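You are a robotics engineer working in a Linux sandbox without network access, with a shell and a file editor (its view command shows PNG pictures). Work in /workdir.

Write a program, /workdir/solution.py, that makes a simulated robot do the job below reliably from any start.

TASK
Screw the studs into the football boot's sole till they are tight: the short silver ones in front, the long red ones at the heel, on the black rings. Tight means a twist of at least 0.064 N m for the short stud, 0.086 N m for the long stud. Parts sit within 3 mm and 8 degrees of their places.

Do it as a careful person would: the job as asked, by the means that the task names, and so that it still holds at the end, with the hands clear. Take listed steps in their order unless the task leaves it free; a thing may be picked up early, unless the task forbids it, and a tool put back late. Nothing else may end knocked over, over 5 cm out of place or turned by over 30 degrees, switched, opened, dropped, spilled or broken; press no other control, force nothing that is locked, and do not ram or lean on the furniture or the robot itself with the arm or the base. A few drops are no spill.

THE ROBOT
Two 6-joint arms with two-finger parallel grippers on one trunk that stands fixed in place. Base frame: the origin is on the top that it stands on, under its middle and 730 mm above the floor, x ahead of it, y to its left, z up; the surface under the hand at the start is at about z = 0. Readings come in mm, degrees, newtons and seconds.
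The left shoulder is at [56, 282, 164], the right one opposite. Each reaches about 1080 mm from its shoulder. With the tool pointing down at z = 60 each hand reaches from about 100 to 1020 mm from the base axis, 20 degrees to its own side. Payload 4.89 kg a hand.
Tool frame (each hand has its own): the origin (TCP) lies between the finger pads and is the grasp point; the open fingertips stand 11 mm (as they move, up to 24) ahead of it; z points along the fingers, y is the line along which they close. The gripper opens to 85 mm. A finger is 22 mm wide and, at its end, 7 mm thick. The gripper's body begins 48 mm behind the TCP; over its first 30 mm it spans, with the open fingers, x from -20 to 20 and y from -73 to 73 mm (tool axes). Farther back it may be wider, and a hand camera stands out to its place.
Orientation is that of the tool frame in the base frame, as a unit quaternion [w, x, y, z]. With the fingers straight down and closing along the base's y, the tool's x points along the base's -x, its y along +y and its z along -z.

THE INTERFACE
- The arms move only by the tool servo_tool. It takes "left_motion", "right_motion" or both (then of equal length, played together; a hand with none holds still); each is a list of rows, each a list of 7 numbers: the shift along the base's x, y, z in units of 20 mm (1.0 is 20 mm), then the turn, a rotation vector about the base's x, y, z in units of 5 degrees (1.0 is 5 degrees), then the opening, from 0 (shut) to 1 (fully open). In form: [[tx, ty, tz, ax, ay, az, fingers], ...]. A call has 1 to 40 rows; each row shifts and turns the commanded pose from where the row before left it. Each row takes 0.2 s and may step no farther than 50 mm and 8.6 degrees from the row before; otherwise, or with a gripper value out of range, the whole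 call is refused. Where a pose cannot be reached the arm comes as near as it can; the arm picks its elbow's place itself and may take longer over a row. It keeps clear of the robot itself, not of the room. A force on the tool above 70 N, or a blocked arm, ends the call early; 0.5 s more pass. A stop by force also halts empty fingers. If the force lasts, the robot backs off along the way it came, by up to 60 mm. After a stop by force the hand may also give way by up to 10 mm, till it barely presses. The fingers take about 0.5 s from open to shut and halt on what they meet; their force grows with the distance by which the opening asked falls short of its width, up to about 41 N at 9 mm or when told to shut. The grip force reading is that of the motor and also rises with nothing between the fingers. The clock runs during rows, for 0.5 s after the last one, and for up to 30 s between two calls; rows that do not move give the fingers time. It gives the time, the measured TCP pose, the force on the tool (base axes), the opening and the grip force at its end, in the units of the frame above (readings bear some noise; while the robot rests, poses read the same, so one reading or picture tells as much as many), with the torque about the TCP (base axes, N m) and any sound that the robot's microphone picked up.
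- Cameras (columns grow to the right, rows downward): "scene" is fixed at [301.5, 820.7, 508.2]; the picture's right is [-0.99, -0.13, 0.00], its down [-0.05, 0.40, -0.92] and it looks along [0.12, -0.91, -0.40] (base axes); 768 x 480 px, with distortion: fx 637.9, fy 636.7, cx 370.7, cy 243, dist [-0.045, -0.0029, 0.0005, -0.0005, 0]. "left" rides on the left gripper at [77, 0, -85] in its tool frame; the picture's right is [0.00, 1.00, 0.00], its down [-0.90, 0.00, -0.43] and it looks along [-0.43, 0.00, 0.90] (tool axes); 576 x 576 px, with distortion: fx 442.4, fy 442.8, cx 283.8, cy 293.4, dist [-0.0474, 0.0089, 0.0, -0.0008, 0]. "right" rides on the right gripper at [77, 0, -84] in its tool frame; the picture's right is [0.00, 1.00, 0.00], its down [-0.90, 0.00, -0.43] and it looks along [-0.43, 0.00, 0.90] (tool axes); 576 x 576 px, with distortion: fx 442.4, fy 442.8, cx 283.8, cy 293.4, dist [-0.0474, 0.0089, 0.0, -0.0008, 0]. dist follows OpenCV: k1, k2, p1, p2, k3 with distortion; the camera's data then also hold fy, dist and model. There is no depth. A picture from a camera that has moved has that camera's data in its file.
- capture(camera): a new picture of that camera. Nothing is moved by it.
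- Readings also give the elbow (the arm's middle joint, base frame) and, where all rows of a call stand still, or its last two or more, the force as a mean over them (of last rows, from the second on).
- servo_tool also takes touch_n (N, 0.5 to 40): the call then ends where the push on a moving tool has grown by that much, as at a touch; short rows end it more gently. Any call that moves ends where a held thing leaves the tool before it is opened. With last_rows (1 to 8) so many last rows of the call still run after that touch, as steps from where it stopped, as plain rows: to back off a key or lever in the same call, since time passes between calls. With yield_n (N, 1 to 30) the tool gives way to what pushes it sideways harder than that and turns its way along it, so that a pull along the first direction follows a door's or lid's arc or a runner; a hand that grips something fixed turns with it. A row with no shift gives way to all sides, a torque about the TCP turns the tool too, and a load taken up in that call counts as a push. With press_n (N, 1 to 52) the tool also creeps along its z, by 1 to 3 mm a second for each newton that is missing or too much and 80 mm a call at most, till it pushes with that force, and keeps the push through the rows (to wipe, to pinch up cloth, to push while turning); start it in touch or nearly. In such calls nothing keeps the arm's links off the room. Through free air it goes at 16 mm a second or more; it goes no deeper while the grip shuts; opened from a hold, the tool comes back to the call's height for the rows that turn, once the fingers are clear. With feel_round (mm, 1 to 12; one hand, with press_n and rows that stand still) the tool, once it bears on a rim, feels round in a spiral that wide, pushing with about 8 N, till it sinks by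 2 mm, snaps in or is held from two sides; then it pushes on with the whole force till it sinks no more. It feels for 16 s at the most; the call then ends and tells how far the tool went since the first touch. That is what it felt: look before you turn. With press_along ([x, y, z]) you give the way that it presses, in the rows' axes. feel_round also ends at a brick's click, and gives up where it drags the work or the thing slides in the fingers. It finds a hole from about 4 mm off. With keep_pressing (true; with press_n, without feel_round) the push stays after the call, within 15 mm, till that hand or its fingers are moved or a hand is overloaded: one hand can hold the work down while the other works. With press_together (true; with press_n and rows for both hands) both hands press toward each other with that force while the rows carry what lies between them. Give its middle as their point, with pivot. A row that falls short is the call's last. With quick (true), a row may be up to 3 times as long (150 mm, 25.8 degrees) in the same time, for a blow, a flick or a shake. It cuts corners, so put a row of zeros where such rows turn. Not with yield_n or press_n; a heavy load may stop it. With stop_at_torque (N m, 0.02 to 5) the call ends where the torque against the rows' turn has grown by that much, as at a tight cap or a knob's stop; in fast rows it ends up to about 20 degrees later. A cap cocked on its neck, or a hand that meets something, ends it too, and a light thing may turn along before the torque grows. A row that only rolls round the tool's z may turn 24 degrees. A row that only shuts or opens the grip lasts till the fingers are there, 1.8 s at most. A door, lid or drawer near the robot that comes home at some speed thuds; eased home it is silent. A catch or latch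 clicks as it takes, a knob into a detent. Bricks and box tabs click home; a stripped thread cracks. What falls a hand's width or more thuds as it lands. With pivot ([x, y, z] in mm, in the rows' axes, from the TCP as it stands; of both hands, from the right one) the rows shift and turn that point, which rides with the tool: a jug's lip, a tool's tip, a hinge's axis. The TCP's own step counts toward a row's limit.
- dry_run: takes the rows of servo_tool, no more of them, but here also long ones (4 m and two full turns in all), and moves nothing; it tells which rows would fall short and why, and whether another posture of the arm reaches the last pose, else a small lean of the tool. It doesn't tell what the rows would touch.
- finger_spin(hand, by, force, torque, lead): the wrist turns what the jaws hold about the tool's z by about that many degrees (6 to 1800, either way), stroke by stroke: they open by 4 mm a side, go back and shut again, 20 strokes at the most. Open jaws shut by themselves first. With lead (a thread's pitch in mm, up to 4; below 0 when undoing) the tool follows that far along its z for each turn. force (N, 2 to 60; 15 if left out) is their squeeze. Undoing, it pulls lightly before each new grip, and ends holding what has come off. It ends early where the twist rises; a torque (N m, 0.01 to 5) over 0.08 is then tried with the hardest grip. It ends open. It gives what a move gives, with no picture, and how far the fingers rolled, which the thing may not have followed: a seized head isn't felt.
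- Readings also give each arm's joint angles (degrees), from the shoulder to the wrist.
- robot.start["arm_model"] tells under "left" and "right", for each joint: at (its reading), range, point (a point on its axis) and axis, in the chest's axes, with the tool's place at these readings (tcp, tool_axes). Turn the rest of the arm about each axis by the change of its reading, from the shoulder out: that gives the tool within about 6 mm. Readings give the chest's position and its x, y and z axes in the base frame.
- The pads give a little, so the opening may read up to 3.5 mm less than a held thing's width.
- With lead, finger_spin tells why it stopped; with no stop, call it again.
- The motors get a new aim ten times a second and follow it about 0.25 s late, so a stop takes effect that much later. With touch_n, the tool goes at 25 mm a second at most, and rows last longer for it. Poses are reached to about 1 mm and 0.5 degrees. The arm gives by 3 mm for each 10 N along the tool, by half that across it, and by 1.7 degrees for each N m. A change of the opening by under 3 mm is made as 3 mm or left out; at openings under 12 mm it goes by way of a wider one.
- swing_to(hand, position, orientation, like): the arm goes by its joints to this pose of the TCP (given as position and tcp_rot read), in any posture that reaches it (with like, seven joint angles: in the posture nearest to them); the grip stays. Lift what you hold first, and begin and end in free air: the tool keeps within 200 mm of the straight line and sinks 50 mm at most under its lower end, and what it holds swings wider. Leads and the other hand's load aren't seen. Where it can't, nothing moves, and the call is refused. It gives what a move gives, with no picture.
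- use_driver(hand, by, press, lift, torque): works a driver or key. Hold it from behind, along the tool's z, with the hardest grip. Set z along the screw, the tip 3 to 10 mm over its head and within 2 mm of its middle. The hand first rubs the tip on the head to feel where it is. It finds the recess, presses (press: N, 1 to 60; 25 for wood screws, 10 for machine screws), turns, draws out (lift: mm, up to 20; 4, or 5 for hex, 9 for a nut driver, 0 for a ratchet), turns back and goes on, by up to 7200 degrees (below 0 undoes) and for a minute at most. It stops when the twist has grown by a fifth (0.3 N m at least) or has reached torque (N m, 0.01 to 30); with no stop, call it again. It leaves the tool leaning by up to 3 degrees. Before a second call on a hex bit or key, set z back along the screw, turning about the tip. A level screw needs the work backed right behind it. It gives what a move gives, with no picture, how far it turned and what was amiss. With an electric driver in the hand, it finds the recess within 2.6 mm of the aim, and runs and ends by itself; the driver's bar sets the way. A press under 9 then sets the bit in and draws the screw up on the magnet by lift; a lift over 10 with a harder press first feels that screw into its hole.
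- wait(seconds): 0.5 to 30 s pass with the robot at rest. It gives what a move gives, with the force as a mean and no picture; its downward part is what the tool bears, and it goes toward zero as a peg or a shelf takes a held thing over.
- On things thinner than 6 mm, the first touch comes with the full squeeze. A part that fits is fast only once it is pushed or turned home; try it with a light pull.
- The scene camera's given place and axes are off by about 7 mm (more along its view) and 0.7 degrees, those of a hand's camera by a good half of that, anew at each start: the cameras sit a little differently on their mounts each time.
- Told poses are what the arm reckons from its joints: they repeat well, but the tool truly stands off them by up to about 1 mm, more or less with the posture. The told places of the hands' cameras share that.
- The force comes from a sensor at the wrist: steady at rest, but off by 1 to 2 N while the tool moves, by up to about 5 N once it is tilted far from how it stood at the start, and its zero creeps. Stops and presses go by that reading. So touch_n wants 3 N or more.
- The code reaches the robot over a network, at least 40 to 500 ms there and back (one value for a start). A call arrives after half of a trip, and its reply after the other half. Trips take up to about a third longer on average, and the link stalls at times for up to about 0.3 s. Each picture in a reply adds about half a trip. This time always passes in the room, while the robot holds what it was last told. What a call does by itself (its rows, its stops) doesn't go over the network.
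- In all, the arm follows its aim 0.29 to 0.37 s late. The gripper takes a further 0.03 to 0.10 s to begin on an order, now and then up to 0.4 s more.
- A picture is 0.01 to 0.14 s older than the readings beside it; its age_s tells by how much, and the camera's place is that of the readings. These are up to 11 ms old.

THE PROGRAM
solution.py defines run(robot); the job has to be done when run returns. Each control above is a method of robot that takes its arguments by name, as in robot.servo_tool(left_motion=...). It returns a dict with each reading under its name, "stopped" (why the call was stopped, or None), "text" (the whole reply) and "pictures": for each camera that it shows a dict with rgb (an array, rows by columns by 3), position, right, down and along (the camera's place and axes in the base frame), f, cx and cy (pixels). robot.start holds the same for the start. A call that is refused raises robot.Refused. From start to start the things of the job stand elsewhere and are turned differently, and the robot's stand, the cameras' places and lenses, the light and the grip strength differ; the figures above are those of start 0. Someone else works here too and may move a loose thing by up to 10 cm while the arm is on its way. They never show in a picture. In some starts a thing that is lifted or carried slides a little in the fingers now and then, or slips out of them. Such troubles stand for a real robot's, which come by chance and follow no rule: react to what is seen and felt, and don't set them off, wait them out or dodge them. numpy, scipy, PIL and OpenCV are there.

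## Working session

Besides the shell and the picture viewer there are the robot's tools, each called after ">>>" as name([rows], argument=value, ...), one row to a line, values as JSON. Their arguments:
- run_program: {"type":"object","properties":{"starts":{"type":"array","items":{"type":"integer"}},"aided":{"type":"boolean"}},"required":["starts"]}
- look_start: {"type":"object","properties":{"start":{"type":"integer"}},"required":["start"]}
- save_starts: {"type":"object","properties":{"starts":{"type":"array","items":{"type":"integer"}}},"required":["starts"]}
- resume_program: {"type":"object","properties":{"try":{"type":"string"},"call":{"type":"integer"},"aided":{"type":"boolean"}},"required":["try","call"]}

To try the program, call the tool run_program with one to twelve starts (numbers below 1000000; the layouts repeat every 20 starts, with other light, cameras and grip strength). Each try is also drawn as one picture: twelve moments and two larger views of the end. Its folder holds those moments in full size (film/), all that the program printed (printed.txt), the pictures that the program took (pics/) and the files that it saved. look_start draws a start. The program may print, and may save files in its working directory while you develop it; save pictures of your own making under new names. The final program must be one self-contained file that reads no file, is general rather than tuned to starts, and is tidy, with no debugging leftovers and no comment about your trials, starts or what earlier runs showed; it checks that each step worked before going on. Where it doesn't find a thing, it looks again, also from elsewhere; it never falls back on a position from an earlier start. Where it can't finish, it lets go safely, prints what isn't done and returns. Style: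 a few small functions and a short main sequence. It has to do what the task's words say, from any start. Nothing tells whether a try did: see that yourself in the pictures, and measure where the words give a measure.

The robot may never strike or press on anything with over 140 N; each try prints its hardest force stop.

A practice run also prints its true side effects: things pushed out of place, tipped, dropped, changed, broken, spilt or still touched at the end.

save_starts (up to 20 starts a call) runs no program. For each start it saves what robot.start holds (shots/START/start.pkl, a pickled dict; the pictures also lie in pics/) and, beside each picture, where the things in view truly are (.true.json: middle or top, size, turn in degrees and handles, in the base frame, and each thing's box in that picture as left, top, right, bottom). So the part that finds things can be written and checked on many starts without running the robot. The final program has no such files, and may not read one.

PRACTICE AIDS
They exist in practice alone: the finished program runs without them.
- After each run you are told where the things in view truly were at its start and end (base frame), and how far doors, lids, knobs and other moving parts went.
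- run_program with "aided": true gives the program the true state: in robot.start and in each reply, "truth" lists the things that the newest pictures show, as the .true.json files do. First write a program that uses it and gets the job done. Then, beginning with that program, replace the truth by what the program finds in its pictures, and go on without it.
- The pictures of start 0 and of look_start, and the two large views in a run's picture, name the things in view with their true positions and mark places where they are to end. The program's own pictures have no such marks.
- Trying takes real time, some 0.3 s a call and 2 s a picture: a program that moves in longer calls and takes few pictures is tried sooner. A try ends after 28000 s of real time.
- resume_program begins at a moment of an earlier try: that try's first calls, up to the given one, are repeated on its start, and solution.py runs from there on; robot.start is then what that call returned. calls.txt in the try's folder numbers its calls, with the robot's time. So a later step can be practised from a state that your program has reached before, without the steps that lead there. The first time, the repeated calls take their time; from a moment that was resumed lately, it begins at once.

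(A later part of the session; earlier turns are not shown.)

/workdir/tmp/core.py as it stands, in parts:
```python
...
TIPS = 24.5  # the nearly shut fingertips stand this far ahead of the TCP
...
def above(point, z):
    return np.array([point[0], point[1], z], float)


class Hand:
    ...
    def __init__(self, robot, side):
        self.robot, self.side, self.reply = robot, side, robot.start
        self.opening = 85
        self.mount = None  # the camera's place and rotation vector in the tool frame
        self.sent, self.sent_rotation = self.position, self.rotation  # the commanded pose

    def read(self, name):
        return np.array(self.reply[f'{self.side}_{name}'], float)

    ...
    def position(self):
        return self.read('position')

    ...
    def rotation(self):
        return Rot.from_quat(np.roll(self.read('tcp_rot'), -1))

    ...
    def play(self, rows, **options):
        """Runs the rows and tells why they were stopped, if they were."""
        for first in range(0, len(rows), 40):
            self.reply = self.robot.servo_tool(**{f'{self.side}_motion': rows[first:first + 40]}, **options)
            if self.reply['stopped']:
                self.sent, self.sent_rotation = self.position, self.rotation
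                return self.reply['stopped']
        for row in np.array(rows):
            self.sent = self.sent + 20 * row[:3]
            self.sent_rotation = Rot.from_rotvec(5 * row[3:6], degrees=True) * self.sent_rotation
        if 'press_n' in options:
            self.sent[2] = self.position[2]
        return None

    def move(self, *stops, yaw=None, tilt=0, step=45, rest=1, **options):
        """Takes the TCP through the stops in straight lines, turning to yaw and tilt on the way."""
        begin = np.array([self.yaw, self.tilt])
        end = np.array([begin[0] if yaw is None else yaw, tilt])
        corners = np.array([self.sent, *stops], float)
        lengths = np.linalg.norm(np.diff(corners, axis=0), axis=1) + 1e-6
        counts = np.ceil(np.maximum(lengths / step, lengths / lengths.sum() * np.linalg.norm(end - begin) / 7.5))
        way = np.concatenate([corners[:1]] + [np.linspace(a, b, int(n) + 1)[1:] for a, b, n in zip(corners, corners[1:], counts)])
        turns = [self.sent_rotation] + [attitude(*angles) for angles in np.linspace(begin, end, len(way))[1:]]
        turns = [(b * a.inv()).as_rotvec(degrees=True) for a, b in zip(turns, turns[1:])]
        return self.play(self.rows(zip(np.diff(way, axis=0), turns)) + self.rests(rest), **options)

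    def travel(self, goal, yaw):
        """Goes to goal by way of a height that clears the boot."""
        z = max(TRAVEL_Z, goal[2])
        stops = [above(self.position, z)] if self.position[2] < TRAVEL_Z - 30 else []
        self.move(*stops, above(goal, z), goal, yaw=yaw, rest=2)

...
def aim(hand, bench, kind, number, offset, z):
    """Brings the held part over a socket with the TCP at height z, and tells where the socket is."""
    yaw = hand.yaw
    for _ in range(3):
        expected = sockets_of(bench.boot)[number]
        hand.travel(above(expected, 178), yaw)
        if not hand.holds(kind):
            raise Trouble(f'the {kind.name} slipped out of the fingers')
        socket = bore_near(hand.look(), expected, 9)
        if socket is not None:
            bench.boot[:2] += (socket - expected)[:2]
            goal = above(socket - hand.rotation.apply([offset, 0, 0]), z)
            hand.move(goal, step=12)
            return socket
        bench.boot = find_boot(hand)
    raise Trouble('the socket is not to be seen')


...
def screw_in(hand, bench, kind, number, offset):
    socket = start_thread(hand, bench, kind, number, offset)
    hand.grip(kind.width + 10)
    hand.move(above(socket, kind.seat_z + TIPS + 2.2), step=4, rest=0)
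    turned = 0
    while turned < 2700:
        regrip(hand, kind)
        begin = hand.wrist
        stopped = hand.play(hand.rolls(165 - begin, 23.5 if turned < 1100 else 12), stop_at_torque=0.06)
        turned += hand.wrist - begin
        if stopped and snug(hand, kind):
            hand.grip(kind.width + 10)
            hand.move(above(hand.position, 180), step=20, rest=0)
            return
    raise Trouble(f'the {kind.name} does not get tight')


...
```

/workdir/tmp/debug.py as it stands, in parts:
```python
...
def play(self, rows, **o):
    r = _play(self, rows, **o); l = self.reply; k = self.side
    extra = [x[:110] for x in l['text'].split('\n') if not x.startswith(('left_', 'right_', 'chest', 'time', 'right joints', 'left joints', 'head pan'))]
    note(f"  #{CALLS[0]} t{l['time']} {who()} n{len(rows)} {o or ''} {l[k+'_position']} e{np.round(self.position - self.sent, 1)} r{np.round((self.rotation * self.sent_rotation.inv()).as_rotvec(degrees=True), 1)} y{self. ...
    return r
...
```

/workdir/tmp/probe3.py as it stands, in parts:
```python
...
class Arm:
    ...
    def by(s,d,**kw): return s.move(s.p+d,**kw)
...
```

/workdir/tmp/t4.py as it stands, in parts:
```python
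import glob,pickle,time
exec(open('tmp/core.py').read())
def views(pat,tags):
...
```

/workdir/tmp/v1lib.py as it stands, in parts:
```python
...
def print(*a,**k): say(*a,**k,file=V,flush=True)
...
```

```bash
cd /workdir; sed -n 1,100p runs/017_start65/verbose.txt | cut -c1-190 | sed 's/<fit//'
```

```text
  #1 t5.5 fold_away n24  [64.4, 179.5, 619.7] e[ 0.   0.6 -0.3] r[0. 0. 0.] y0.0 p-0.0 F[0.5, 0.2, 0.8] Tz 0.03 op 85.1 0.0 j6 55.2 
  #2 t7.9 move n8  [329.4, -99.7, 330.2] e[-0.6  0.3  0.2] r[0. 0. 0.] y0.0 p-0.0 F[-0.1, -0.3, 0.4] Tz 0.0 op 85.1 0.1 j6 31.3 
  #3 t10.7 move<travel<look_down n10  [296.5, 189.8, 310.0] e[-0.5 -0.2  0. ] r[0. 0. 0.] y0.0 p-0.0 F[0.2, -0.2, 0.8] Tz 0.0 op 85.1 0.0 j6 57.0 
  #4 LOOK 0 look_down<find_boot<__init__ 
sole_in -> (array([217.9 , 74.72, 112. ]), None)
  #5 t14.1 move<travel<look_down n11  [211.2, 63.2, 309.5] e[-0.2 -0.3 -0.5] r[ 0.2 -0.  -0.1] y60.0 p-0.0 F[-0.2, 0.5, 0.1] Tz 0.0 op 85.1 0.0 j6 -2.6 
  #6 LOOK 1 look_down<find_boot<__init__ 
sole_in -> (array([252.15, 85.96, 112. ]), np.float64(-159.0654502938278))
  #7 t19.4 move<travel<look_down n21  [247.1, 97.6, 309.6] e[-0.4 -0.5 -0.4] r[0.  0.  0.1] y-69.1 p-0.0 F[0.2, 0.2, -0.4] Tz 0.01 op 85.1 0.2 j6 125.0 
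  #8 LOOK 2 look_down<find_boot<__init__ 
sole_in -> (array([255.89, 91.14, 112. ]), np.float64(-159.02445437424032))
find_boot -> [ 238.61 84.52 -158.02]
  #9 t21.9 move<calibrate<__init__ n7  [192.0, 67.7, 229.9] e[-0.4 -0.3 -0.1] r[-0.1  0.2 -0.1] y-100.0 p-0.0 F[0.6, 0.6, 0.4] Tz 0.02 op 85.1 0.0 j6 159.5 
  #10 LOOK 3 calibrate<__init__ 
  #11 t26.2 move<calibrate<__init__ n16  [192.0, 67.6, 259.5] e[-0.4 -0.4 -0.5] r[ 0.1 -0.2 -0.2] y-0.0 p-0.0 F[0.3, 0.7, 0.2] Tz -0.01 op 85.1 0.1 j6 59.7 
  #12 LOOK 4 calibrate<__init__ 
  #13 t30.8 move<calibrate<__init__ n17  [192.2, 68.1, 229.2] e[-0.2  0.1 -0.8] r[ 0.1 -0.2 -0. ] y110.0 p-0.0 F[0.1, 0.1, 0.9] Tz 0.02 op 85.1 0.0 j6 -50.4 
  #14 LOOK 5 calibrate<__init__ 
  #15 t32.7 move<calibrate<__init__ n4  [191.6, 67.8, 174.8] e[-0.8 -0.2 -0.2] r[ 0.  -0.2 -0.2] y120.0 p-0.0 F[0.1, 0.1, 0.3] Tz 0.02 op 85.1 0.1 j6 -60.2 
  #16 LOOK 6 calibrate<__init__ 
  #17 t37.2 move<calibrate<__init__ n17  [191.8, 67.9, 174.8] e[-0.6 -0.1 -0.2] r[-0.1 -0.  -0. ] y10.0 p-0.0 F[0.6, -0.2, 0.0] Tz 0.02 op 85.1 0.0 j6 49.5 
  #18 LOOK 7 calibrate<__init__ 
  #19 t41.8 move<calibrate<__init__ n17  [191.8, 67.9, 174.4] e[-0.6 -0.1 -0.6] r[-0.1 -0.1  0.1] y-100.0 p-0.0 F[0.7, 0.2, -0.2] Tz 0.0 op 85.1 0.0 j6 159.5 
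  #20 LOOK 8 calibrate<__init__ 
calibrate -> [ 237.54 80.23 -158.1 ]
  #21 t48.3 move<travel<look_down n27  [300.5, -124.2, 279.9] e[-0.  -1.1 -0.1] r[0.  0.2 0. ] y75.0 p-0.0 F[0.1, 0.1, -0.2] Tz 0.0 op 85.1 0.2 j6 -44.8 
  #22 LOOK 9 look_down<find_block<__init__ 
find_block -> (array([ 294.38, -151.94, 90. ]), [Part(kind=Kind(name='spacer ring', width=22, grip_z=42.5, seat_z=112.0, twist=0), middle=array([ 271.26, -216.96, 25. ]), corner=np.float64(-
  #23 t50.9 move<travel<look_down n6  [290.8, -143.8, 164.8] e[-0.4 -1.2 -0.2] r[0.1 0.1 0. ] y75.0 p-0.0 F[0.3, -0.2, 0.3] Tz 0.01 op 35.5 0.1 j6 -46.9 
  #24 LOOK 10 look_down<take_from_block 
part_near -> Part(kind=Kind(name='spacer ring', width=22, grip_z=42.5, seat_z=112.0, twist=0), middle=array([ 271.34, -216.36, 25. ]), corner=np.float64(-19.21288159614127))
  #25 t53.2 move<take_from_block n6  [270.6, -217.8, 72.1] e[-0.7 -1.4  0.1] r[0.  0.2 0. ] y75.0 p-0.0 F[0.3, 0.2, 0.4] Tz 0.01 op 35.5 0.1 j6 -58.7 
  #26 LOOK 11 take_from_block 
part_near -> Part(kind=Kind(name='spacer ring', width=22, grip_z=42.5, seat_z=112.0, twist=0), middle=array([ 271.2 , -215.32, 25. ]), corner=np.float64(23.83164610502463))
  #27 t54.5 move<take_from_block n1  [271.1, -217.8, 62.1] e[-0.2 -1.4  0.1] r[0.  0.2 0. ] y75.0 p-0.0 F[0.8, -0.4, 0.4] Tz 0.01 op 35.5 0.0 j6 -58.6 
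  #28 t56.3 move<take_from_block n5 {'touch_n': 5} [271.0, -217.5, 42.3] e[-0.3 -1.1 -0.2] r[0.  0.2 0. ] y75.0 p-0.0 F[0.8, 0.3, 0.9] Tz 0.01 op 35.5 0.0 j6 -58.6 
  #29 t57.9 grip<take_from_block n3  [271.0, -217.5, 42.3] e[-0.3 -1.1 -0.2] r[0.1 0.1 0. ] y75.0 p-0.0 F[0.5, 0.2, 0.8] Tz 0.02 op 22.7 19.6 j6 -58.6 
  #30 t59.1 move<take_from_block n2  [270.8, -218.7, 53.7] e[-0.2 -1.2 -0.6] r[0.  0.2 0. ] y75.0 p-0.0 F[-0.1, 0.2, -0.6] Tz 0.0 op 22.7 19.3 j6 -58.8 
take_from_block -> -1.1909295643714286
  #31 t62.9 move<travel<aim n15  [332.7, 92.7, 177.6] e[-0.4 -1.7 -0.4] r[0.  0.2 0. ] y75.0 p-0.0 F[0.2, 0.1, -0.1] Tz 0.01 op 22.7 19.9 j6 -26.5 
  #32 LOOK 12 aim<lay_ring ['spacer ring [-1.34  0.   15.6 ] tilt 0']
  #33 t64.9 move<aim<lay_ring n4  [332.3, 90.3, 146.4] e[-0.6 -1.9 -0.1] r[0.  0.2 0. ] y75.0 p-0.0 F[0.0, -0.2, 0.3] Tz 0.01 op 22.7 20.4 j6 -26.6 
aim -> [333.24 93.36 114.6 ]
  #34 t66.7 move<lay_ring n5 {'touch_n': 4} [332.1, 89.2, 137.8] e[-0.2 -1.1  0.1] r[0.  0.2 0. ] y75.0 p-0.0 F[0.3, 0.4, 0.3] Tz 0.01 op 22.7 19.8 j6 -26.6 
  #35 t68.3 grip<lay_ring n3  [332.1, 89.2, 137.8] e[-0.2 -1.1  0.1] r[0.  0.2 0. ] y75.0 p-0.0 F[0.4, 0.3, 0.2] Tz 0.01 op 30.1 0.0 j6 -26.6 
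  #36 t70.1 move<lay_ring n5  [331.3, 87.8, 179.7] e[-0.8 -1.4 -0.3] r[0.  0.2 0. ] y75.0 p-0.0 F[-0.5, -0.1, 0.0] Tz -0.02 op 30.1 0.1 j6 -26.7 
  #37 LOOK 13 lay_ring 
ring_near -> (array([332.24, 91.36, 116. ]), np.float32(0.68080175))
TROUBLE fit: the ring is not round its socket
  #38 t72.0 grip n3  [331.3, 87.8, 179.5] e[-0.8 -1.4 -0.5] r[0.  0.2 0. ] y75.0 p-0.0 F[-0.3, 0.1, -0.3] Tz -0.01 op 40.0 0.2 j6 -26.7 
  #39 t74.6 move<travel<look_down n9  [338.6, -144.7, 165.3] e[-0.5 -2.4  0.3] r[0.  0.2 0. ] y75.0 p-0.0 F[-0.1, 0.2, 0.3] Tz 0.02 op 35.8 0.1 j6 -50.4 
  #40 LOOK 14 look_down<take_from_block 
part_near -> Part(kind=Kind(name='spacer ring', width=22, grip_z=42.5, seat_z=112.0, twist=0), middle=array([ 319.23, -216.93, 25. ]), corner=np.float64(27.866610231611574))
  #41 t77.0 move<take_from_block n6  [318.3, -219.1, 72.4] e[-0.9 -2.2  0.4] r[0.  0.2 0. ] y75.0 p-0.0 F[0.2, -0.3, -0.1] Tz 0.01 op 35.8 0.0 j6 -61.4 
  #42 LOOK 15 take_from_block 
part_near -> Part(kind=Kind(name='spacer ring', width=22, grip_z=42.5, seat_z=112.0, twist=0), middle=array([ 319.2 , -215.14, 25. ]), corner=np.float64(28.029219635936034))
  #43 t78.2 move<take_from_block n1  [318.4, -219.3, 62.1] e[-0.8 -2.4  0.1] r[0.  0.2 0. ] y75.0 p-0.0 F[0.6, 0.4, 0.1] Tz 0.01 op 35.8 0.1 j6 -61.4 
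  #44 t80.0 move<take_from_block n5 {'touch_n': 5} [318.9, -219.0, 42.1] e[-0.3 -2.1 -0.4] r[0.  0.2 0. ] y75.0 p-0.0 F[0.1, 0.6, 0.1] Tz 0.01 op 35.8 0.1 j6 -61.4 
  #45 t81.6 grip<take_from_block n3  [318.9, -219.0, 42.1] e[-0.3 -2.1 -0.4] r[0.  0.2 0. ] y75.0 p-0.0 F[0.2, 0.2, 0.2] Tz 0.01 op 22.7 19.9 j6 -61.4 
  #46 t82.8 move<take_from_block n2  [318.0, -220.6, 53.8] e[-0.9 -1.6 -0.3] r[0.  0.2 0. ] y75.0 p-0.0 F[0.4, 0.7, -0.2] Tz -0.01 op 22.7 19.4 j6 -61.7 
take_from_block -> -2.0875284428590146
  #47 t86.7 move<travel<aim n15  [316.1, 134.0, 178.5] e[-0.4 -1.1  0.5] r[0.  0.2 0. ] y75.0 p-0.0 F[0.1, 0.4, 0.6] Tz 0.01 op 22.7 20.0 j6 -22.6 
  #48 LOOK 16 aim<lay_ring ['spacer ring [-3.14 -0.14 15.5 ] tilt 0']
  #49 t88.5 move<aim<lay_ring n4  [316.1, 132.0, 146.5] e[ 0.1 -1.6  0. ] r[0.  0.2 0. ] y75.0 p-0.0 F[0.8, -0.1, 0.4] Tz 0.01 op 22.7 19.8 j6 -22.7 
aim -> [316.59 135.57 114.6 ]
  #50 t90.2 move<lay_ring n4 {'touch_n': 4} [316.4, 130.7, 137.5] e[ 0.3 -1.3 -0.2] r[0.  0.2 0. ] y75.0 p-0.0 F[0.5, -0.3, 0.6] Tz 0.01 op 22.7 19.1 j6 -22.8 
  #51 t91.8 grip<lay_ring n3  [316.4, 130.8, 137.5] e[ 0.3 -1.2 -0.2] r[0.  0.2 0. ] y75.0 p-0.0 F[0.5, -0.3, 0.4] Tz 0.02 op 30.1 0.0 j6 -22.8 
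  #52 t93.6 move<lay_ring n5  [316.2, 129.5, 180.3] e[-0.2 -1.3  0.3] r[0.  0.2 0. ] y75.0 p-0.0 F[0.8, 0.3, -0.3] Tz -0.01 op 30.1 0.0 j6 -22.9 
  #53 LOOK 17 lay_ring 
ring_near -> (array([316.59, 135.07, 116. ]), np.float32(0.77258706))
fit -> None
  #54 t96.5 move<travel<look_down n9  [290.1, -102.1, 165.2] e[-0.5 -1.5  0.2] r[0.  0.2 0. ] y75.0 p-0.0 F[0.4, 0.1, 0.1] Tz 0.02 op 30.1 0.0 j6 -41.0 
  #55 LOOK 18 look_down<take_from_block 
part_near -> Part(kind=Kind(name='long stud', width=16, grip_z=41.8, seat_z=116.0, twist=0.086), middle=array([ 271.08, -174.5 , 25. ]), corner=np.float64(-0.023380307924554585))
  #56 t98.7 move<take_from_block n6  [270.7, -176.1, 72.4] e[-0.4 -1.6  0.4] r[-0.2  0.1  0.2] y60.0 p-0.0 F[0.2, 0.2, -0.3] Tz 0.01 op 30.1 0.1 j6 -35.5 
  #57 LOOK 19 take_from_block 
part_near -> Part(kind=Kind(name='long stud', width=16, grip_z=41.8, seat_z=116.0, twist=0.086), middle=array([ 270.31, -174.56, 25. ]), corner=np.float64(0.6497827435554541))
  #58 t100.0 move<take_from_block n1  [271.0, -176.1, 62.5] e[-0.1 -1.6  0.5] r[-0.2  0.1  0.2] y60.0 p-0.0 F[0.0, 0.1, 0.3] Tz 0.01 op 30.1 0.2 j6 -35.5 
  #59 t102.0 move<take_from_block n6 {'touch_n': 5} [271.0, -176.1, 42.0] e[-0.1 -1.6  0.2] r[-0.2  0.1  0.2] y60.0 p-0.0 F[0.4, 0.0, 0.7] Tz 0.0 op 30.1 0.1 j6 -35.5 
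  #60 t103.6 grip<take_from_block n3  [271.0, -176.1, 42.1] e[-0.1 -1.6  0.3] r[-0.2  0.1  0.2] y60.0 p-0.0 F[0.1, 0.4, 0.7] Tz 0.02 op 16.0 19.4 j6 -35.5 
  #61 t105.0 move<take_from_block n3  [270.6, -177.5, 54.7] e[-0.4 -1.4  0.6] r[-0.2  0.1  0.2] y60.0 p-0.0 F[0.3, -0.4, -0.6] Tz -0.01 op 16.0 19.9 j6 -35.7 
take_from_block -> -1.4242756361476723
  #62 t108.6 move<travel<aim n14  [333.1, 92.9, 178.5] e[-0.3 -0.9  0.5] r[-0.2  0.1  0.2] y60.0 p-0.0 F[0.4, -0.3, 0.0] Tz 0.01 op 16.0 19.4 j6 -11.5 
  #63 LOOK 20 aim<start_thread<screw_in ['long stud [-2.36  0.26 20.49] tilt 0']
  #64 t110.3 move<aim<start_thread n3  [332.3, 91.1, 156.9] e[ 0.1 -0.9  0.4] r[-0.2  0.   0.2] y60.0 p-0.0 F[0.1, 0.4, -0.8] Tz 0.02 op 16.0 19.6 j6 -11.6 
aim -> [332.93 93.21 114.6 ]
  #65 t112.5 start_thread<screw_in n7 {'press_n': 5} [332.1, 90.9, 147.0] e[-0.1 -1.1  0. ] r[-0.1 -0.1  0.2] y60.0 p-0.0 F[-1.2, -1.4, 7.9] Tz -0.01 op 16.0 19.9 j6 -11.5 
  #66 t115.9 start_thread<screw_in n13 {'press_n': 4} [335.1, 93.2, 146.6] e[2.9 1.2 0. ] r[ 0.6 -0.5  0. ] y-116.5 p-0.0 F[8.4, 8.5, 4.6] Tz 0.03 op 16.0 20.1 j6 164.9 
  #67 t117.6 caught<start_thread<screw_in n4  [334.8, 92.1, 146.7] e[ 2.6  0.1 -3.9] r[ 0.2 -0.7  0. ] y-116.5 p-0.0 F[9.5, 4.5, -3.4] Tz 0.03 op 16.0 20.0 j6 165.1 
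caught -> True
start_thread -> [332.93 93.21 114.6 ]
  #68 t119.6 grip<screw_in n3  [334.9, 92.1, 146.7] e[ 2.7  0.1 -3.9] r[ 0.2 -0.5  0. ] y-116.5 p-0.0 F[0.2, 0.6, 0.4] Tz 0.01 op 25.9 0.1 j6 165.1 
  #69 t121.0 move<screw_in n3  [332.7, 92.6, 140.2] e[-0.2 -0.6 -2.5] r[ 0.1 -0.1  0. ] y-116.5 p-0.0 F[-0.1, 0.2, -0.2] Tz 0.01 op 25.9 0.0 j6 165.1 
  #70 t126.3 regrip<screw_in n19  [332.6, 90.8, 140.4] e[-0.3 -2.4 -2.3] r[-0.3  0.1  0.3] y183.5 p-0.0 F[0.9, -3.1, 1.0] Tz 0.0 op 16.0 19.6 j6 -135.2 
  #71 t128.0 screw_in n13 {'stop_at_torque': 0.06} [333.5, 92.0, 140.3] e[0. 0. 0.] r[0. 0. 0.] y109.0 p-0.2 F[0.8, -0.3, 0.0] Tz 0.0 op 16.0 19.5 j6 -60.3 ['stopped in row 4 (right hand
  #72 t129.4 snug<screw_in n3  [333.6, 92.0, 140.3] e[0.1 0.  0. ] r[-0.   0.   0.4] y105.0 p-0.2 F[0.7, 0.5, 0.1] Tz 0.02 op 16.0 19.6 j6 -56.9 
  #73 t130.8 snug<screw_in n3  [333.7, 92.0, 140.3] e[0.2 0.  0. ] r[-0.   0.   0.5] y101.0 p-0.2 F[0.5, 0.4, 0.6] Tz 0.01 op 16.0 19.8 j6 -53.0 
  #74 t132.2 snug<screw_in n3  [333.8, 92.0, 140.3] e[0.3 0.  0. ] r[-0.   0.   0.2] y97.0 p-0.2 F[0.7, 0.0, 0.0] Tz 0.02 op 16.0 19.9 j6 -48.6 
snug -> False
  #75 t135.5 regrip<screw_in n9  [333.7, 91.2, 140.5] e[ 0.2 -0.8  0.2] r[-0.3  0.   0.4] y157.0 p-0.2 F[-1.3, -3.5, 1.6] Tz 0.0 op 16.0 19.8 j6 -108.9 
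```

```bash
cd /workdir; for s in 32 66 67; do echo == $s; grep "stop_at_torque" runs/017_start$s/verbose.txt | awk '{print}' | sed 's/screw_in<fit//; s/{.stop_at_torque.: 0.06}//; s/e\[[^]]*\] r\[[^]]*\]//; s/(right hand.*//' | cut -c1-150 | sed -n '1,12p;40,46p'; done; sed -n 75,100p runs/017_start67/verbose.txt | cut -c1-190 | sed 's/<fit//'
```

```text
== 32
  #68 t108.6  n13  [245.9, 99.2, 141.5]  y146.5 p-0.0 F[-1.1, -0.3, 1.3] Tz -0.01 op 16.0 19.2 j6 -90.3 ['stopped in row 3 
  #73 t119.0  n13  [245.4, 100.0, 140.9]  y-108.7 p-0.0 F[-3.3, 2.5, 0.3] Tz 0.0 op 16.0 19.8 j6 165.1 
  #75 t127.8  n13  [245.6, 100.2, 140.9]  y-108.5 p-0.0 F[-1.0, 3.7, 1.0] Tz 0.01 op 16.0 19.8 j6 165.0 
  #77 t137.5  n13  [245.6, 99.6, 141.0]  y-108.8 p-0.0 F[-3.9, 3.1, 0.3] Tz 0.01 op 16.0 20.2 j6 165.2 
  #79 t144.3  n13  [245.9, 98.7, 141.6]  y143.8 p-0.1 F[-0.8, 0.5, 0.6] Tz -0.01 op 16.0 19.5 j6 -87.7 ['stopped in row 4 
  #84 t155.2  n13  [245.5, 99.8, 141.1]  y-108.7 p-0.1 F[-0.3, 3.5, 0.3] Tz 0.01 op 16.0 19.8 j6 165.4 
  #86 t168.2  n26  [245.3, 99.5, 141.0]  y-108.7 p-0.1 F[-0.8, 4.8, 0.5] Tz 0.01 op 16.0 20.1 j6 165.3 
  #88 t180.2  n25  [245.4, 99.7, 140.8]  y-108.4 p-0.1 F[-2.1, 3.0, -0.4] Tz 0.01 op 16.0 20.3 j6 164.8 
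  #90 t187.7  n26  [245.4, 99.3, 141.7]  y133.8 p-0.3 F[-0.8, 0.1, -0.3] Tz -0.07 op 16.0 19.6 j6 -77.6 ['stopped in row 6 
  #115 t230.1  n13  [290.0, 102.1, 140.8]  y-112.9 p-0.0 F[-1.0, -0.3, 0.3] Tz -0.02 op 16.0 19.4 j6 165.2 
  #117 t240.1  n13  [290.0, 102.2, 141.7]  y-112.6 p-0.0 F[-0.3, 1.1, 1.2] Tz 0.02 op 16.0 19.6 j6 164.7 
  #119 t251.0  n13  [290.2, 102.0, 141.0]  y-112.7 p-0.0 F[-0.1, 0.6, -2.3] Tz -0.01 op 16.0 19.4 j6 164.5 
  #307 t635.5  n12  [289.4, 217.9, 136.5]  y89.6 p-0.0 F[-0.8, -0.6, 0.2] Tz -0.01 op 16.0 20.0 j6 -30.7 ['stopped in row 4 
  #312 t644.6  n26  [289.4, 218.0, 136.5]  y154.9 p-0.0 F[-1.0, 1.0, 1.2] Tz 0.01 op 16.0 20.0 j6 -96.1 ['stopped in row 6 
  #317 t653.6  n26  [289.5, 217.9, 136.4]  y154.9 p-0.0 F[-0.3, -0.1, 0.5] Tz -0.01 op 16.0 20.0 j6 -96.1 ['stopped in row 6 
  #323 t664.1  n26  [289.4, 217.9, 136.4]  y125.7 p-0.0 F[-0.5, 0.1, 1.0] Tz 0.0 op 16.0 20.5 j6 -67.0 ['stopped in row 8 
  #329 t675.3  n24  [289.4, 217.9, 136.4]  y96.5 p-0.0 F[-0.8, 1.0, 0.7] Tz 0.0 op 16.0 19.5 j6 -37.7 ['stopped in row 7 
  #340 t692.8  n24  [289.4, 217.9, 136.4]  y120.9 p-0.0 F[-0.6, 0.4, 0.6] Tz -0.01 op 16.0 19.7 j6 -62.1 ['stopped in row 7 
  #351 t709.6  n26  [289.5, 217.9, 136.4]  y143.4 p-0.0 F[-1.2, -0.3, 1.2] Tz -0.02 op 16.0 19.8 j6 -84.6 ['stopped in row 6 
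== 66
  #67 t118.6  n13  [232.8, 218.4, 140.1]  y98.4 p-0.0 F[-0.3, -0.1, 0.3] Tz 0.03 op 16.0 33.7 j6 -35.1 ['stopped in row 6 
  #72 t129.2  n14  [232.7, 218.4, 140.1]  y29.7 p-0.0 F[0.2, 0.0, 0.4] Tz -0.03 op 16.0 33.5 j6 33.5 ['stopped in row 9 
  #77 t140.5  n13  [233.2, 218.6, 140.1]  y19.0 p0.0 F[-0.6, 0.7, 1.6] Tz -0.03 op 16.0 33.8 j6 44.1 ['stopped in row 10 
  #82 t151.3  n13  [233.0, 218.5, 140.1]  y67.7 p0.2 F[-0.5, 1.0, 0.6] Tz -0.01 op 16.0 33.5 j6 -4.5 ['stopped in row 8 
  #87 t160.5  n12  [232.9, 218.7, 140.1]  y139.4 p0.0 F[0.8, -0.8, 1.4] Tz 0.02 op 16.0 33.9 j6 -76.3 ['stopped in row 4 
  #92 t170.6  n13  [233.0, 218.7, 140.1]  y45.5 p-0.0 F[0.1, 0.8, 1.0] Tz -0.02 op 16.0 33.6 j6 17.7 ['stopped in row 8 
  #97 t181.1  n11  [233.0, 218.5, 140.1]  y-42.2 p-0.0 F[-0.8, 1.1, 0.1] Tz 0.0 op 16.0 34.1 j6 105.4 ['stopped in row 10 
  #102 t191.8  n13  [232.9, 218.8, 140.1]  y97.5 p0.2 F[-0.2, 0.6, 0.2] Tz -0.02 op 16.0 33.7 j6 -34.3 ['stopped in row 5 
  #107 t202.5  n14  [232.8, 218.6, 140.1]  y26.8 p-0.0 F[-0.9, 0.0, 0.5] Tz -0.01 op 16.0 33.6 j6 36.3 ['stopped in row 9 
  #112 t212.6  n25  [232.4, 218.0, 140.1]  y151.6 p0.0 F[0.2, -0.3, 0.1] Tz 0.01 op 16.0 33.7 j6 -88.4 ['stopped in row 6 
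  #117 t222.4  n26  [232.5, 218.0, 140.1]  y116.2 p-0.0 F[0.0, 0.7, 0.1] Tz -0.01 op 16.0 33.9 j6 -53.0 ['stopped in row 9 
  #122 t232.1  n23  [232.5, 218.1, 140.1]  y85.2 p-0.0 F[-0.3, 0.3, 0.2] Tz 0.0 op 16.0 34.2 j6 -22.0 ['stopped in row 8 
  #287 t625.1  n13  [331.4, 139.1, 136.7]  y-113.9 p-0.0 F[-0.2, 1.1, -2.2] Tz -0.01 op 16.0 34.2 j6 164.8 
  #289 t637.0  n25  [331.3, 138.9, 137.5]  y-113.8 p-0.0 F[-1.0, 0.5, 0.6] Tz 0.02 op 16.0 34.0 j6 164.9 
  #291 t649.2  n26  [331.3, 139.1, 136.7]  y-114.0 p-0.0 F[-0.2, 1.1, -2.5] Tz 0.0 op 16.0 33.9 j6 165.1 
  #293 t660.3  n25  [331.4, 139.1, 138.0]  y15.1 p-0.0 F[-0.6, 0.9, 0.7] Tz -0.07 op 16.0 34.1 j6 36.7 ['stopped in row 15 
  #318 t706.8  n13  [396.5, 177.0, 136.8]  y-115.8 p-0.0 F[-0.5, -2.5, 0.4] Tz 0.02 op 16.0 34.0 j6 165.3 
  #320 t716.7  n13  [396.5, 176.8, 137.1]  y-115.7 p-0.0 F[-1.2, -2.4, 1.3] Tz 0.02 op 16.0 34.4 j6 165.1 
  #322 t727.2  n13  [396.6, 177.0, 136.6]  y-115.9 p-0.0 F[-0.7, 1.2, -2.4] Tz -0.01 op 16.0 34.0 j6 165.0 
== 67
  #70 t147.8  n13  [333.9, 261.3, 140.4]  y131.3 p-0.0 F[0.7, 0.2, -0.8] Tz 0.01 op 16.0 42.9 j6 -73.7 ['stopped in row 4 
  #81 t169.1  n12  [334.7, 261.1, 140.4]  y68.8 p0.1 F[0.3, -1.1, 0.3] Tz 0.01 op 16.0 42.8 j6 -11.3 ['stopped in row 6 
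  #91 t189.0  n12  [334.4, 260.4, 140.4]  y77.5 p0.2 F[-1.2, -0.7, -0.5] Tz 0.0 op 16.0 43.2 j6 -20.0 ['stopped in row 5 
  #104 t214.3  n12  [334.5, 260.7, 140.4]  y65.7 p-0.1 F[-1.0, 0.5, -0.6] Tz -0.01 op 16.0 43.2 j6 -8.2 ['stopped in row 5 
  #163 t321.1  n14  [334.5, 260.4, 140.4]  y35.7 p-0.0 F[-0.4, 0.2, -0.6] Tz -0.01 op 16.0 43.0 j6 21.7 ['stopped in row 9 
  #186 t364.4  n13  [334.5, 260.4, 140.5]  y48.4 p-0.2 F[-0.5, 0.9, -0.7] Tz 0.07 op 16.0 43.2 j6 9.1 ['stopped in row 8 
  #206 t402.6  n12  [334.6, 260.3, 140.4]  y-44.8 p-0.0 F[-1.1, -0.9, -0.9] Tz 0.01 op 16.0 42.9 j6 102.3 ['stopped in row 10 
  #225 t439.6  n13  [334.6, 260.1, 140.5]  y7.2 p0.1 F[-0.2, -0.7, 0.2] Tz 0.06 op 16.0 43.0 j6 50.3 ['stopped in row 10 
  #234 t458.9  n12  [334.7, 260.0, 140.5]  y40.6 p-0.0 F[-0.8, 0.7, 0.9] Tz 0.05 op 16.0 42.6 j6 16.8 ['stopped in row 7 
  #241 t474.3  n26  [335.1, 259.6, 140.2]  y165.1 p-0.1 F[-0.4, 0.2, -0.1] Tz 0.02 op 16.0 42.8 j6 -107.7 ['stopped in row 5 
  #246 t483.6  n22  [335.1, 259.5, 140.2]  y147.3 p-0.0 F[-0.6, 0.3, -0.2] Tz 0.02 op 16.0 42.2 j6 -89.9 ['stopped in row 3 
  #253 t500.3  n25  [334.9, 259.5, 140.2]  y61.6 p-0.0 F[-1.2, 0.1, 0.2] Tz 0.01 op 16.0 42.9 j6 -4.2 ['stopped in row 12 
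  #603 t1292.5  n13  [188.5, 172.8, 137.6]  y-100.9 p-0.0 F[-0.2, 0.2, -0.6] Tz 0.06 op 16.0 42.4 j6 165.2 
  #605 t1303.5  n13  [188.6, 173.0, 137.9]  y-100.9 p-0.0 F[0.4, 0.0, -0.2] Tz 0.02 op 16.0 42.0 j6 164.9 
  #607 t1317.2  n25  [188.6, 172.7, 137.6]  y-100.8 p-0.0 F[-0.1, 0.0, -0.3] Tz 0.02 op 16.0 42.9 j6 164.8 
  #609 t1331.6  n25  [188.8, 172.9, 137.9]  y-100.7 p-0.0 F[-0.5, -1.4, 2.3] Tz 0.03 op 16.0 43.3 j6 164.7 
  #611 t1342.0  n25  [188.0, 172.6, 137.0]  y13.1 p0.3 F[-0.8, -1.3, -1.3] Tz -0.03 op 16.0 42.7 j6 51.8 ['stopped in row 18 
  #634 t1394.9  n13  [160.4, 221.3, 136.4]  y-97.4 p-0.0 F[-0.4, 0.5, -3.3] Tz 0.02 op 16.0 42.8 j6 164.8 
  #636 t1406.4  n13  [160.6, 221.1, 137.2]  y-97.3 p-0.0 F[-0.3, 0.3, -0.9] Tz 0.05 op 16.0 42.9 j6 164.7 
  #56 LOOK 19 take_from_block 
part_near -> Part(kind=Kind(name='long stud', width=16, grip_z=41.8, seat_z=116.0, twist=0.086), middle=array([ 259.03, -120.39, 25. ]), corner=np.float64(-0.46667395535883854))
  #57 t116.5 move<take_from_block n1  [258.5, -120.7, 61.1] e[-1.1 -0.5 -0.9] r[-0.   0.3 -0.1] y59.2 p-0.0 F[0.1, -0.2, -0.2] Tz 0.02 op 30.4 0.0 j6 -24.6 
  #58 t118.8 move<take_from_block n6 {'touch_n': 5} [258.7, -120.5, 41.1] e[-0.9 -0.3 -0.7] r[-0.   0.3 -0.1] y59.2 p-0.0 F[-0.8, 0.0, -0.3] Tz 0.02 op 30.4 0.0 j6 -24.6 
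  #59 t120.9 grip<take_from_block n3  [258.7, -120.6, 41.1] e[-0.9 -0.4 -0.7] r[-0.   0.3 -0.1] y59.2 p-0.0 F[-0.6, -0.1, -0.2] Tz 0.03 op 16.0 43.2 j6 -24.6 
  #60 t122.4 move<take_from_block n2  [257.8, -121.3, 52.5] e[-0.9 -0.7 -0.6] r[-0.   0.3 -0.1] y59.2 p-0.0 F[-0.3, 0.2, -0.4] Tz -0.02 op 16.0 43.0 j6 -24.6 
take_from_block -> -0.8117088858307997
  #61 t126.7 move<travel<aim n16  [332.9, 261.5, 177.2] e[-1.7 -1.  -0.8] r[-0.   0.3 -0.1] y59.2 p-0.0 F[-0.9, -0.5, -0.2] Tz 0.04 op 16.0 43.2 j6 -1.5 
  #62 LOOK 20 aim<start_thread<screw_in ['long stud [-1.9  -0.24 19.19] tilt 0']
  #63 t129.0 move<aim<start_thread n3  [332.5, 260.5, 155.9] e[-1.5 -1.  -0.6] r[-0.   0.3 -0.1] y59.2 p-0.0 F[-0.1, -0.2, -0.3] Tz 0.02 op 16.0 42.7 j6 -1.5 
aim -> [334.43 262.19 114.6 ]
  #64 t131.5 start_thread<screw_in n7 {'press_n': 5} [333.3, 260.7, 146.0] e[-0.7 -0.8  0. ] r[ 0.1  0.1 -0.2] y59.2 p-0.0 F[-0.5, -2.0, 6.7] Tz 0.01 op 16.0 42.8 j6 -1.5 
  #65 t134.9 start_thread<screw_in n12 {'press_n': 4} [334.4, 263.7, 145.7] e[0.4 2.2 0. ] r[ 0.5 -0.3  0.2] y-107.3 p-0.0 F[2.9, 8.8, 3.9] Tz 0.04 op 16.0 43.0 j6 164.8 
  #66 t136.8 caught<start_thread<screw_in n4  [334.8, 261.9, 145.7] e[ 0.8  0.4 -4. ] r[ 0.5 -0.2  0.1] y-107.3 p-0.0 F[6.8, 7.3, -3.6] Tz 0.0 op 16.0 42.7 j6 164.8 
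caught -> True
start_thread -> [334.43 262.19 114.6 ]
  #67 t139.1 grip<screw_in n3  [334.8, 261.9, 145.6] e[ 0.8  0.4 -4.1] r[ 0.5 -0.2  0.1] y-107.3 p-0.0 F[-0.2, 0.2, -0.1] Tz 0.0 op 25.6 0.1 j6 164.8 
  #68 t140.5 move<screw_in n2  [333.2, 261.1, 139.8] e[-1.2 -1.1 -2.9] r[ 0.  -0.   0.1] y-107.3 p-0.0 F[-0.2, -0.2, -0.4] Tz 0.03 op 25.6 0.1 j6 164.9 
  #69 t146.0 regrip<screw_in n19  [333.3, 260.3, 140.4] e[-1.1 -1.9 -2.3] r[-0.5  0.1 -0. ] y192.7 p-0.0 F[0.3, -2.6, 1.3] Tz 0.02 op 16.0 42.9 j6 -134.9 
  #70 t147.8 screw_in n13 {'stop_at_torque': 0.06} [333.9, 261.3, 140.4] e[0. 0. 0.] r[0. 0. 0.] y131.3 p-0.0 F[0.7, 0.2, -0.8] Tz 0.01 op 16.0 42.9 j6 -73.7 ['stopped in row 4 (right ha
  #71 t149.5 snug<screw_in n3  [333.9, 261.3, 140.4] e[0. 0. 0.] r[0.  0.  1.5] y127.3 p-0.0 F[-0.1, 0.0, 0.0] Tz 0.04 op 16.0 43.2 j6 -71.3 
  #72 t151.2 snug<screw_in n3  [334.0, 261.4, 140.4] e[0.1 0.1 0. ] r[0.  0.  1.5] y123.3 p-0.0 F[-0.7, -0.2, 0.0] Tz 0.03 op 16.0 43.0 j6 -67.3 
  #73 t152.8 snug<screw_in n3  [334.1, 261.4, 140.4] e[0.2 0.1 0. ] r[0.2 0.  1.6] y119.3 p-0.0 F[-0.2, 0.2, -0.1] Tz 0.04 op 16.0 42.1 j6 -63.3 
  #74 t154.5 snug<screw_in n3  [334.1, 261.4, 140.4] e[0.2 0.1 0. ] r[0.  0.  1.6] y115.3 p-0.0 F[0.3, 0.0, -0.1] Tz 0.02 op 16.0 42.6 j6 -59.4 
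  #75 t156.2 snug<screw_in n3  [334.2, 261.5, 140.4] e[0.3 0.2 0. ] r[0.  0.  1.5] y111.3 p-0.0 F[-0.2, 0.0, -0.2] Tz 0.02 op 16.0 42.7 j6 -55.3 
  #76 t157.9 snug<screw_in n3  [334.3, 261.5, 140.4] e[0.4 0.2 0. ] r[0.  0.  1.4] y107.3 p-0.0 F[-0.5, -0.1, -0.2] Tz 0.04 op 16.0 42.9 j6 -51.1 
```

```bash
cd /workdir; python - <<'EOF'
s = open('tmp/core.py').read()
s = s.replace("""        self.sent, self.sent_rotation = self.position, self.rotation  # the commanded pose
""", "")
s = s.replace("""                self.sent, self.sent_rotation = self.position, self.rotation
""", "")
s = s.replace("""        for row in np.array(rows):
            self.sent = self.sent + 20 * row[:3]
            self.sent_rotation = Rot.from_rotvec(5 * row[3:6], degrees=True) * self.sent_rotation
        if 'press_n' in options:
            self.sent[2] = self.position[2]
""", "")
s = s.replace("self.sent_rotation", "self.rotation").replace("[self.sent, *stops]", "[self.position, *stops]")
s = s.replace("""    def travel(self, goal, yaw):""", """    def settle(self, goal, step=12):
        \"\"\"Moves to goal and takes up what the arm falls short by.\"\"\"
        for _ in range(3):
            self.move(goal, step=step)
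            if abs(self.position - goal).max() < 0.6:
                return

    def travel(self, goal, yaw):""")
s = s.replace("""            goal = above(socket - hand.rotation.apply([offset, 0, 0]), z)
            hand.move(goal, step=12)
""", """            hand.settle(above(socket - hand.rotation.apply([offset, 0, 0]), z))
""")
s = s.replace("hand.move(above(socket, kind.seat_z + TIPS + 2.2), step=4, rest=0)", "hand.settle(above(socket, kind.seat_z + TIPS + 2.3))")
open('tmp/core.py','w').write(s)
d = open('tmp/debug.py').read()
d = d.replace("""e{np.round(self.position - self.sent, 1)} r{np.round((self.rotation * self.sent_rotation.inv()).as_rotvec(degrees=True), 1)} """, "")
open('tmp/debug.py','w').write(d)
EOF
cat tmp/core.py tmp/debug.py > solution.py; cat tmp/probe3.py | head -80; cat tmp/dump.py; python - <<'EOF'
import pickle
L = pickle.load(open('/workdir/runs/015_start47/log.pkl','rb'))
print(len(L), [l['tag'] for l in L], L[0].keys())
print([t for t in L[1]['truth']][:3])
EOF
```

```text
import numpy as np, pickle
from scipy.spatial.transform import Rotation as Rot
np.set_printoptions(precision=2,suppress=True,linewidth=200)
V=open('verbose.txt','w')
DOWN=Rot.from_quat([0,1,0,0])
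def rot(q): return Rot.from_quat([q[1],q[2],q[3],q[0]])
def RZ(a): return Rot.from_euler('z',a,degrees=True)
def RY(a): return Rot.from_euler('y',a,degrees=True)
def RX(a): return Rot.from_euler('x',a,degrees=True)
class Arm:
    def __init__(s,robot,side,g=None):
        s.r=robot; s.side=side; s.last=robot.start if 'time' in robot.start else robot.wait(seconds=0.5)
        s.g=min(1,s.last[side+'_opening']/85) if g is None else g
    @property
    def p(s): return np.array(s.last[s.side+'_position'])
    @property
    def R(s): return rot(s.last[s.side+'_tcp_rot'])
    def show(s,tag=''):
        l=s.last; k=s.side
        e=(s.R*DOWN.inv()).as_euler('ZYX',degrees=True)
        print(tag,k[0],'t',l['time'],l[k+'_position'],np.round(e,1),'F',l[k+'_wrist_force'],'T',l[k+'_torque'],'op',l[k+'_opening'],l[k+'_finger_force'],'j6',l[k+'_joint angles'][-1],file=V,flush=True)
        extra=[x for x in l['text'].split('\n') if not x.startswith(('left_','right_','chest','time','right joints','left joints','head pan'))]
        if extra: print('    ',extra,file=V,flush=True)
    def rows(s,rows,tag='',**kw):
        s.last=s.r.servo_tool(**{s.side+'_motion':[[float(x) for x in r] for r in rows]},**kw); s.show(tag); return s.last
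    def move(s,p=None,R=None,g=None,step=40,turn=8,hold=0,tag='',**kw):
        s.g=s.g if g is None else g
        d=np.zeros(3) if p is None else np.array(p)-s.p; w=np.zeros(3) if R is None else (R*s.R.inv()).as_rotvec(degrees=True)
        n=int(max(1,np.ceil(np.linalg.norm(d)/step),np.ceil(np.linalg.norm(w)/turn)))
        return s.rows([[*(d/n/20),*(w/n/5),s.g]]*n+[[0]*6+[s.g]]*hold,tag,**kw)
    def by(s,d,**kw): return s.move(s.p+d,**kw)
    def call(s,name,**kw):
        s.last=getattr(s.r,name)(**kw); s.show(name); return s.last
    def look(s,target,dist,yaw,pitch):
        R=RZ(yaw)*RY(-pitch)*DOWN
        along=R.apply([-0.4327,0,0.9015]); cam=np.array(target)-dist*along
        s.move(cam-R.apply([77,0,-85]),R)
        return s.r.capture(camera=s.side)
    def cap(s): return s.r.capture(camera=s.side)['pictures'][s.side]
def park(L,j1=55,r=200,z=620):
    B=np.array([60,420,0.])
    j0=L.last['left_joint angles'][0]; q=RZ(j0).apply(L.p-B)
    way=[(j0,np.array([q[0],q[1],q[2]])+(np.array([r,q[1],z])-q)*t) for t in np.linspace(0,1,13)]
    way+=[(j,np.array([r,q[1],z])) for j in np.linspace(j0,j1,11)[1:]]
    P=np.array([B+RZ(-j).apply(p) for j,p in way]); J=np.array([j for j,p in way])
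    L.rows([[*(d/20),0,0,-dj/5,L.g] for d,dj in zip(np.diff(P,axis=0),np.diff(J))],'park')
LOG=[]
NAMES=('spacer ring','long stud','short stud')
def snap(A,tag,cam='right'):
    r=A.r.capture(camera=cam); T=r.get('truth') or []
    LOG.append(dict(tag=tag,pic=r['pictures'][cam],p=A.p,q=A.R.as_quat(),truth=T,op=A.last['right_opening']))
    return T
def run(robot):
    L,A=Arm(robot,'left'),Arm(robot,'right')
    try:
        park(L)
        b=[np.array(t['centre']) for t in robot.start['truth'] if t['name']=='boot cradle'][0]
        rng=np.random.default_rng(int(b[0]*7+b[1]))
        R=RZ(60)*DOWN
        A.move([330,-125,300],R,g=36/85,step=48)
        T=snap(A,'block')
        todo=[t for t in T if t['name'] in NAMES]
        todo.sort(key=lambda t:-t['centre'][1])
        for t in todo:
            p=np.array(t['centre']); w=22 if 'ring' in t['name'] else 16
            Rk=RZ(60+t['yaw']+90)*DOWN
            A.move([p[0],p[1],190],Rk,g=(w+14)/85,step=48)
            A.move([p[0],p[1],66],step=48)
            A.move([p[0],p[1],42.5],step=6,touch_n=4)
            A.move(g=0,hold=2)
            A.by([0,0,15],step=8); A.move([p[0],p[1],190],step=45)
            goal=np.r_[b[:2]+rng.uniform(-60,60,2),190]; d=goal-A.p; n=int(np.linalg.norm(d)/45)+1; k=rng.integers(0,n+2)
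            rows=[[*(d/n/20*(i<n)),0,0,0,(w+5)/85 if i>=k else 0] for i in range(n+3)]
            A.g=(w+5)/85; A.rows(rows)
        A.g=1
        seen={}
        for spot,yaw in(([300,-80],0),([b[0],b[1]-40],90),([b[0],b[1]+60],-70)):
            Rk=RZ(yaw)*DOWN; A.move([spot[0],spot[1],320],Rk,hold=2)
            for t in snap(A,'over'):
                if t['name'] in NAMES: seen[tuple(np.round(np.array(t['centre'])/3))]=t
import pickle,sys,numpy as np
from PIL import Image, ImageDraw
L=pickle.load(open(sys.argv[1],'rb'))
if len(sys.argv)==2:
    print([(i,l['tag']) for i,l in enumerate(L)]); sys.exit()
idx=[int(x) for x in sys.argv[3:]]
cols=int(sys.argv[2])
ims=[]
for i in idx:
    im=Image.fromarray(np.array(L[i]['pic']['rgb']).astype(np.uint8)); ImageDraw.Draw(im).text((5,5),f"{i} {L[i]['tag']}",fill=(255,255,0)); ims.append(im)
w,h=576,576
W=Image.new('RGB',(w*cols,h*((len(ims)+cols-1)//cols)))
for k,i in enumerate(ims): W.paste(i,((k%cols)*w,(k//cols)*h))
W.save('tmp/a.png')
12 ['block', 'over', 'over', 'over', 'top', 'top', 'top', 'top', 'top', 'top', 'top', 'top'] dict_keys(['tag', 'pic', 'p', 'q', 'truth', 'op'])
[{'name': 'boot cradle', 'centre': [242.0, 233.0, 58.0], 'size': [280.0, 120.0, 116.0], 'yaw': -149.0, 'tilt': 0, 'foot_top_z': [0.0, 116.0]}, {'name': 'spacer ring', 'centre': [220.0, 107.0, 2.0], 'size': [22.0, 22.0, 4.0], 'yaw': 150.0, 'tilt': 180, 'foot_top_z': [0.0, 4.0]}, {'name': 'spacer ring', 'centre': [307.0, 26.0, 2.0], 'size': [22.0, 22.0, 4.0], 'yaw': -91.0, 'tilt': 0, 'foot_top_z': [0.0, 4.0]}]
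```

```bash
cd /workdir; python tmp/dump.py runs/015_start47/log.pkl 3 1 2 3 4 5 6; cp tmp/a.png tmp/a1.png; python tmp/dump.py runs/015_start48/log.pkl 3 1 2 3 4 5 6
```

```text
(no output)
```

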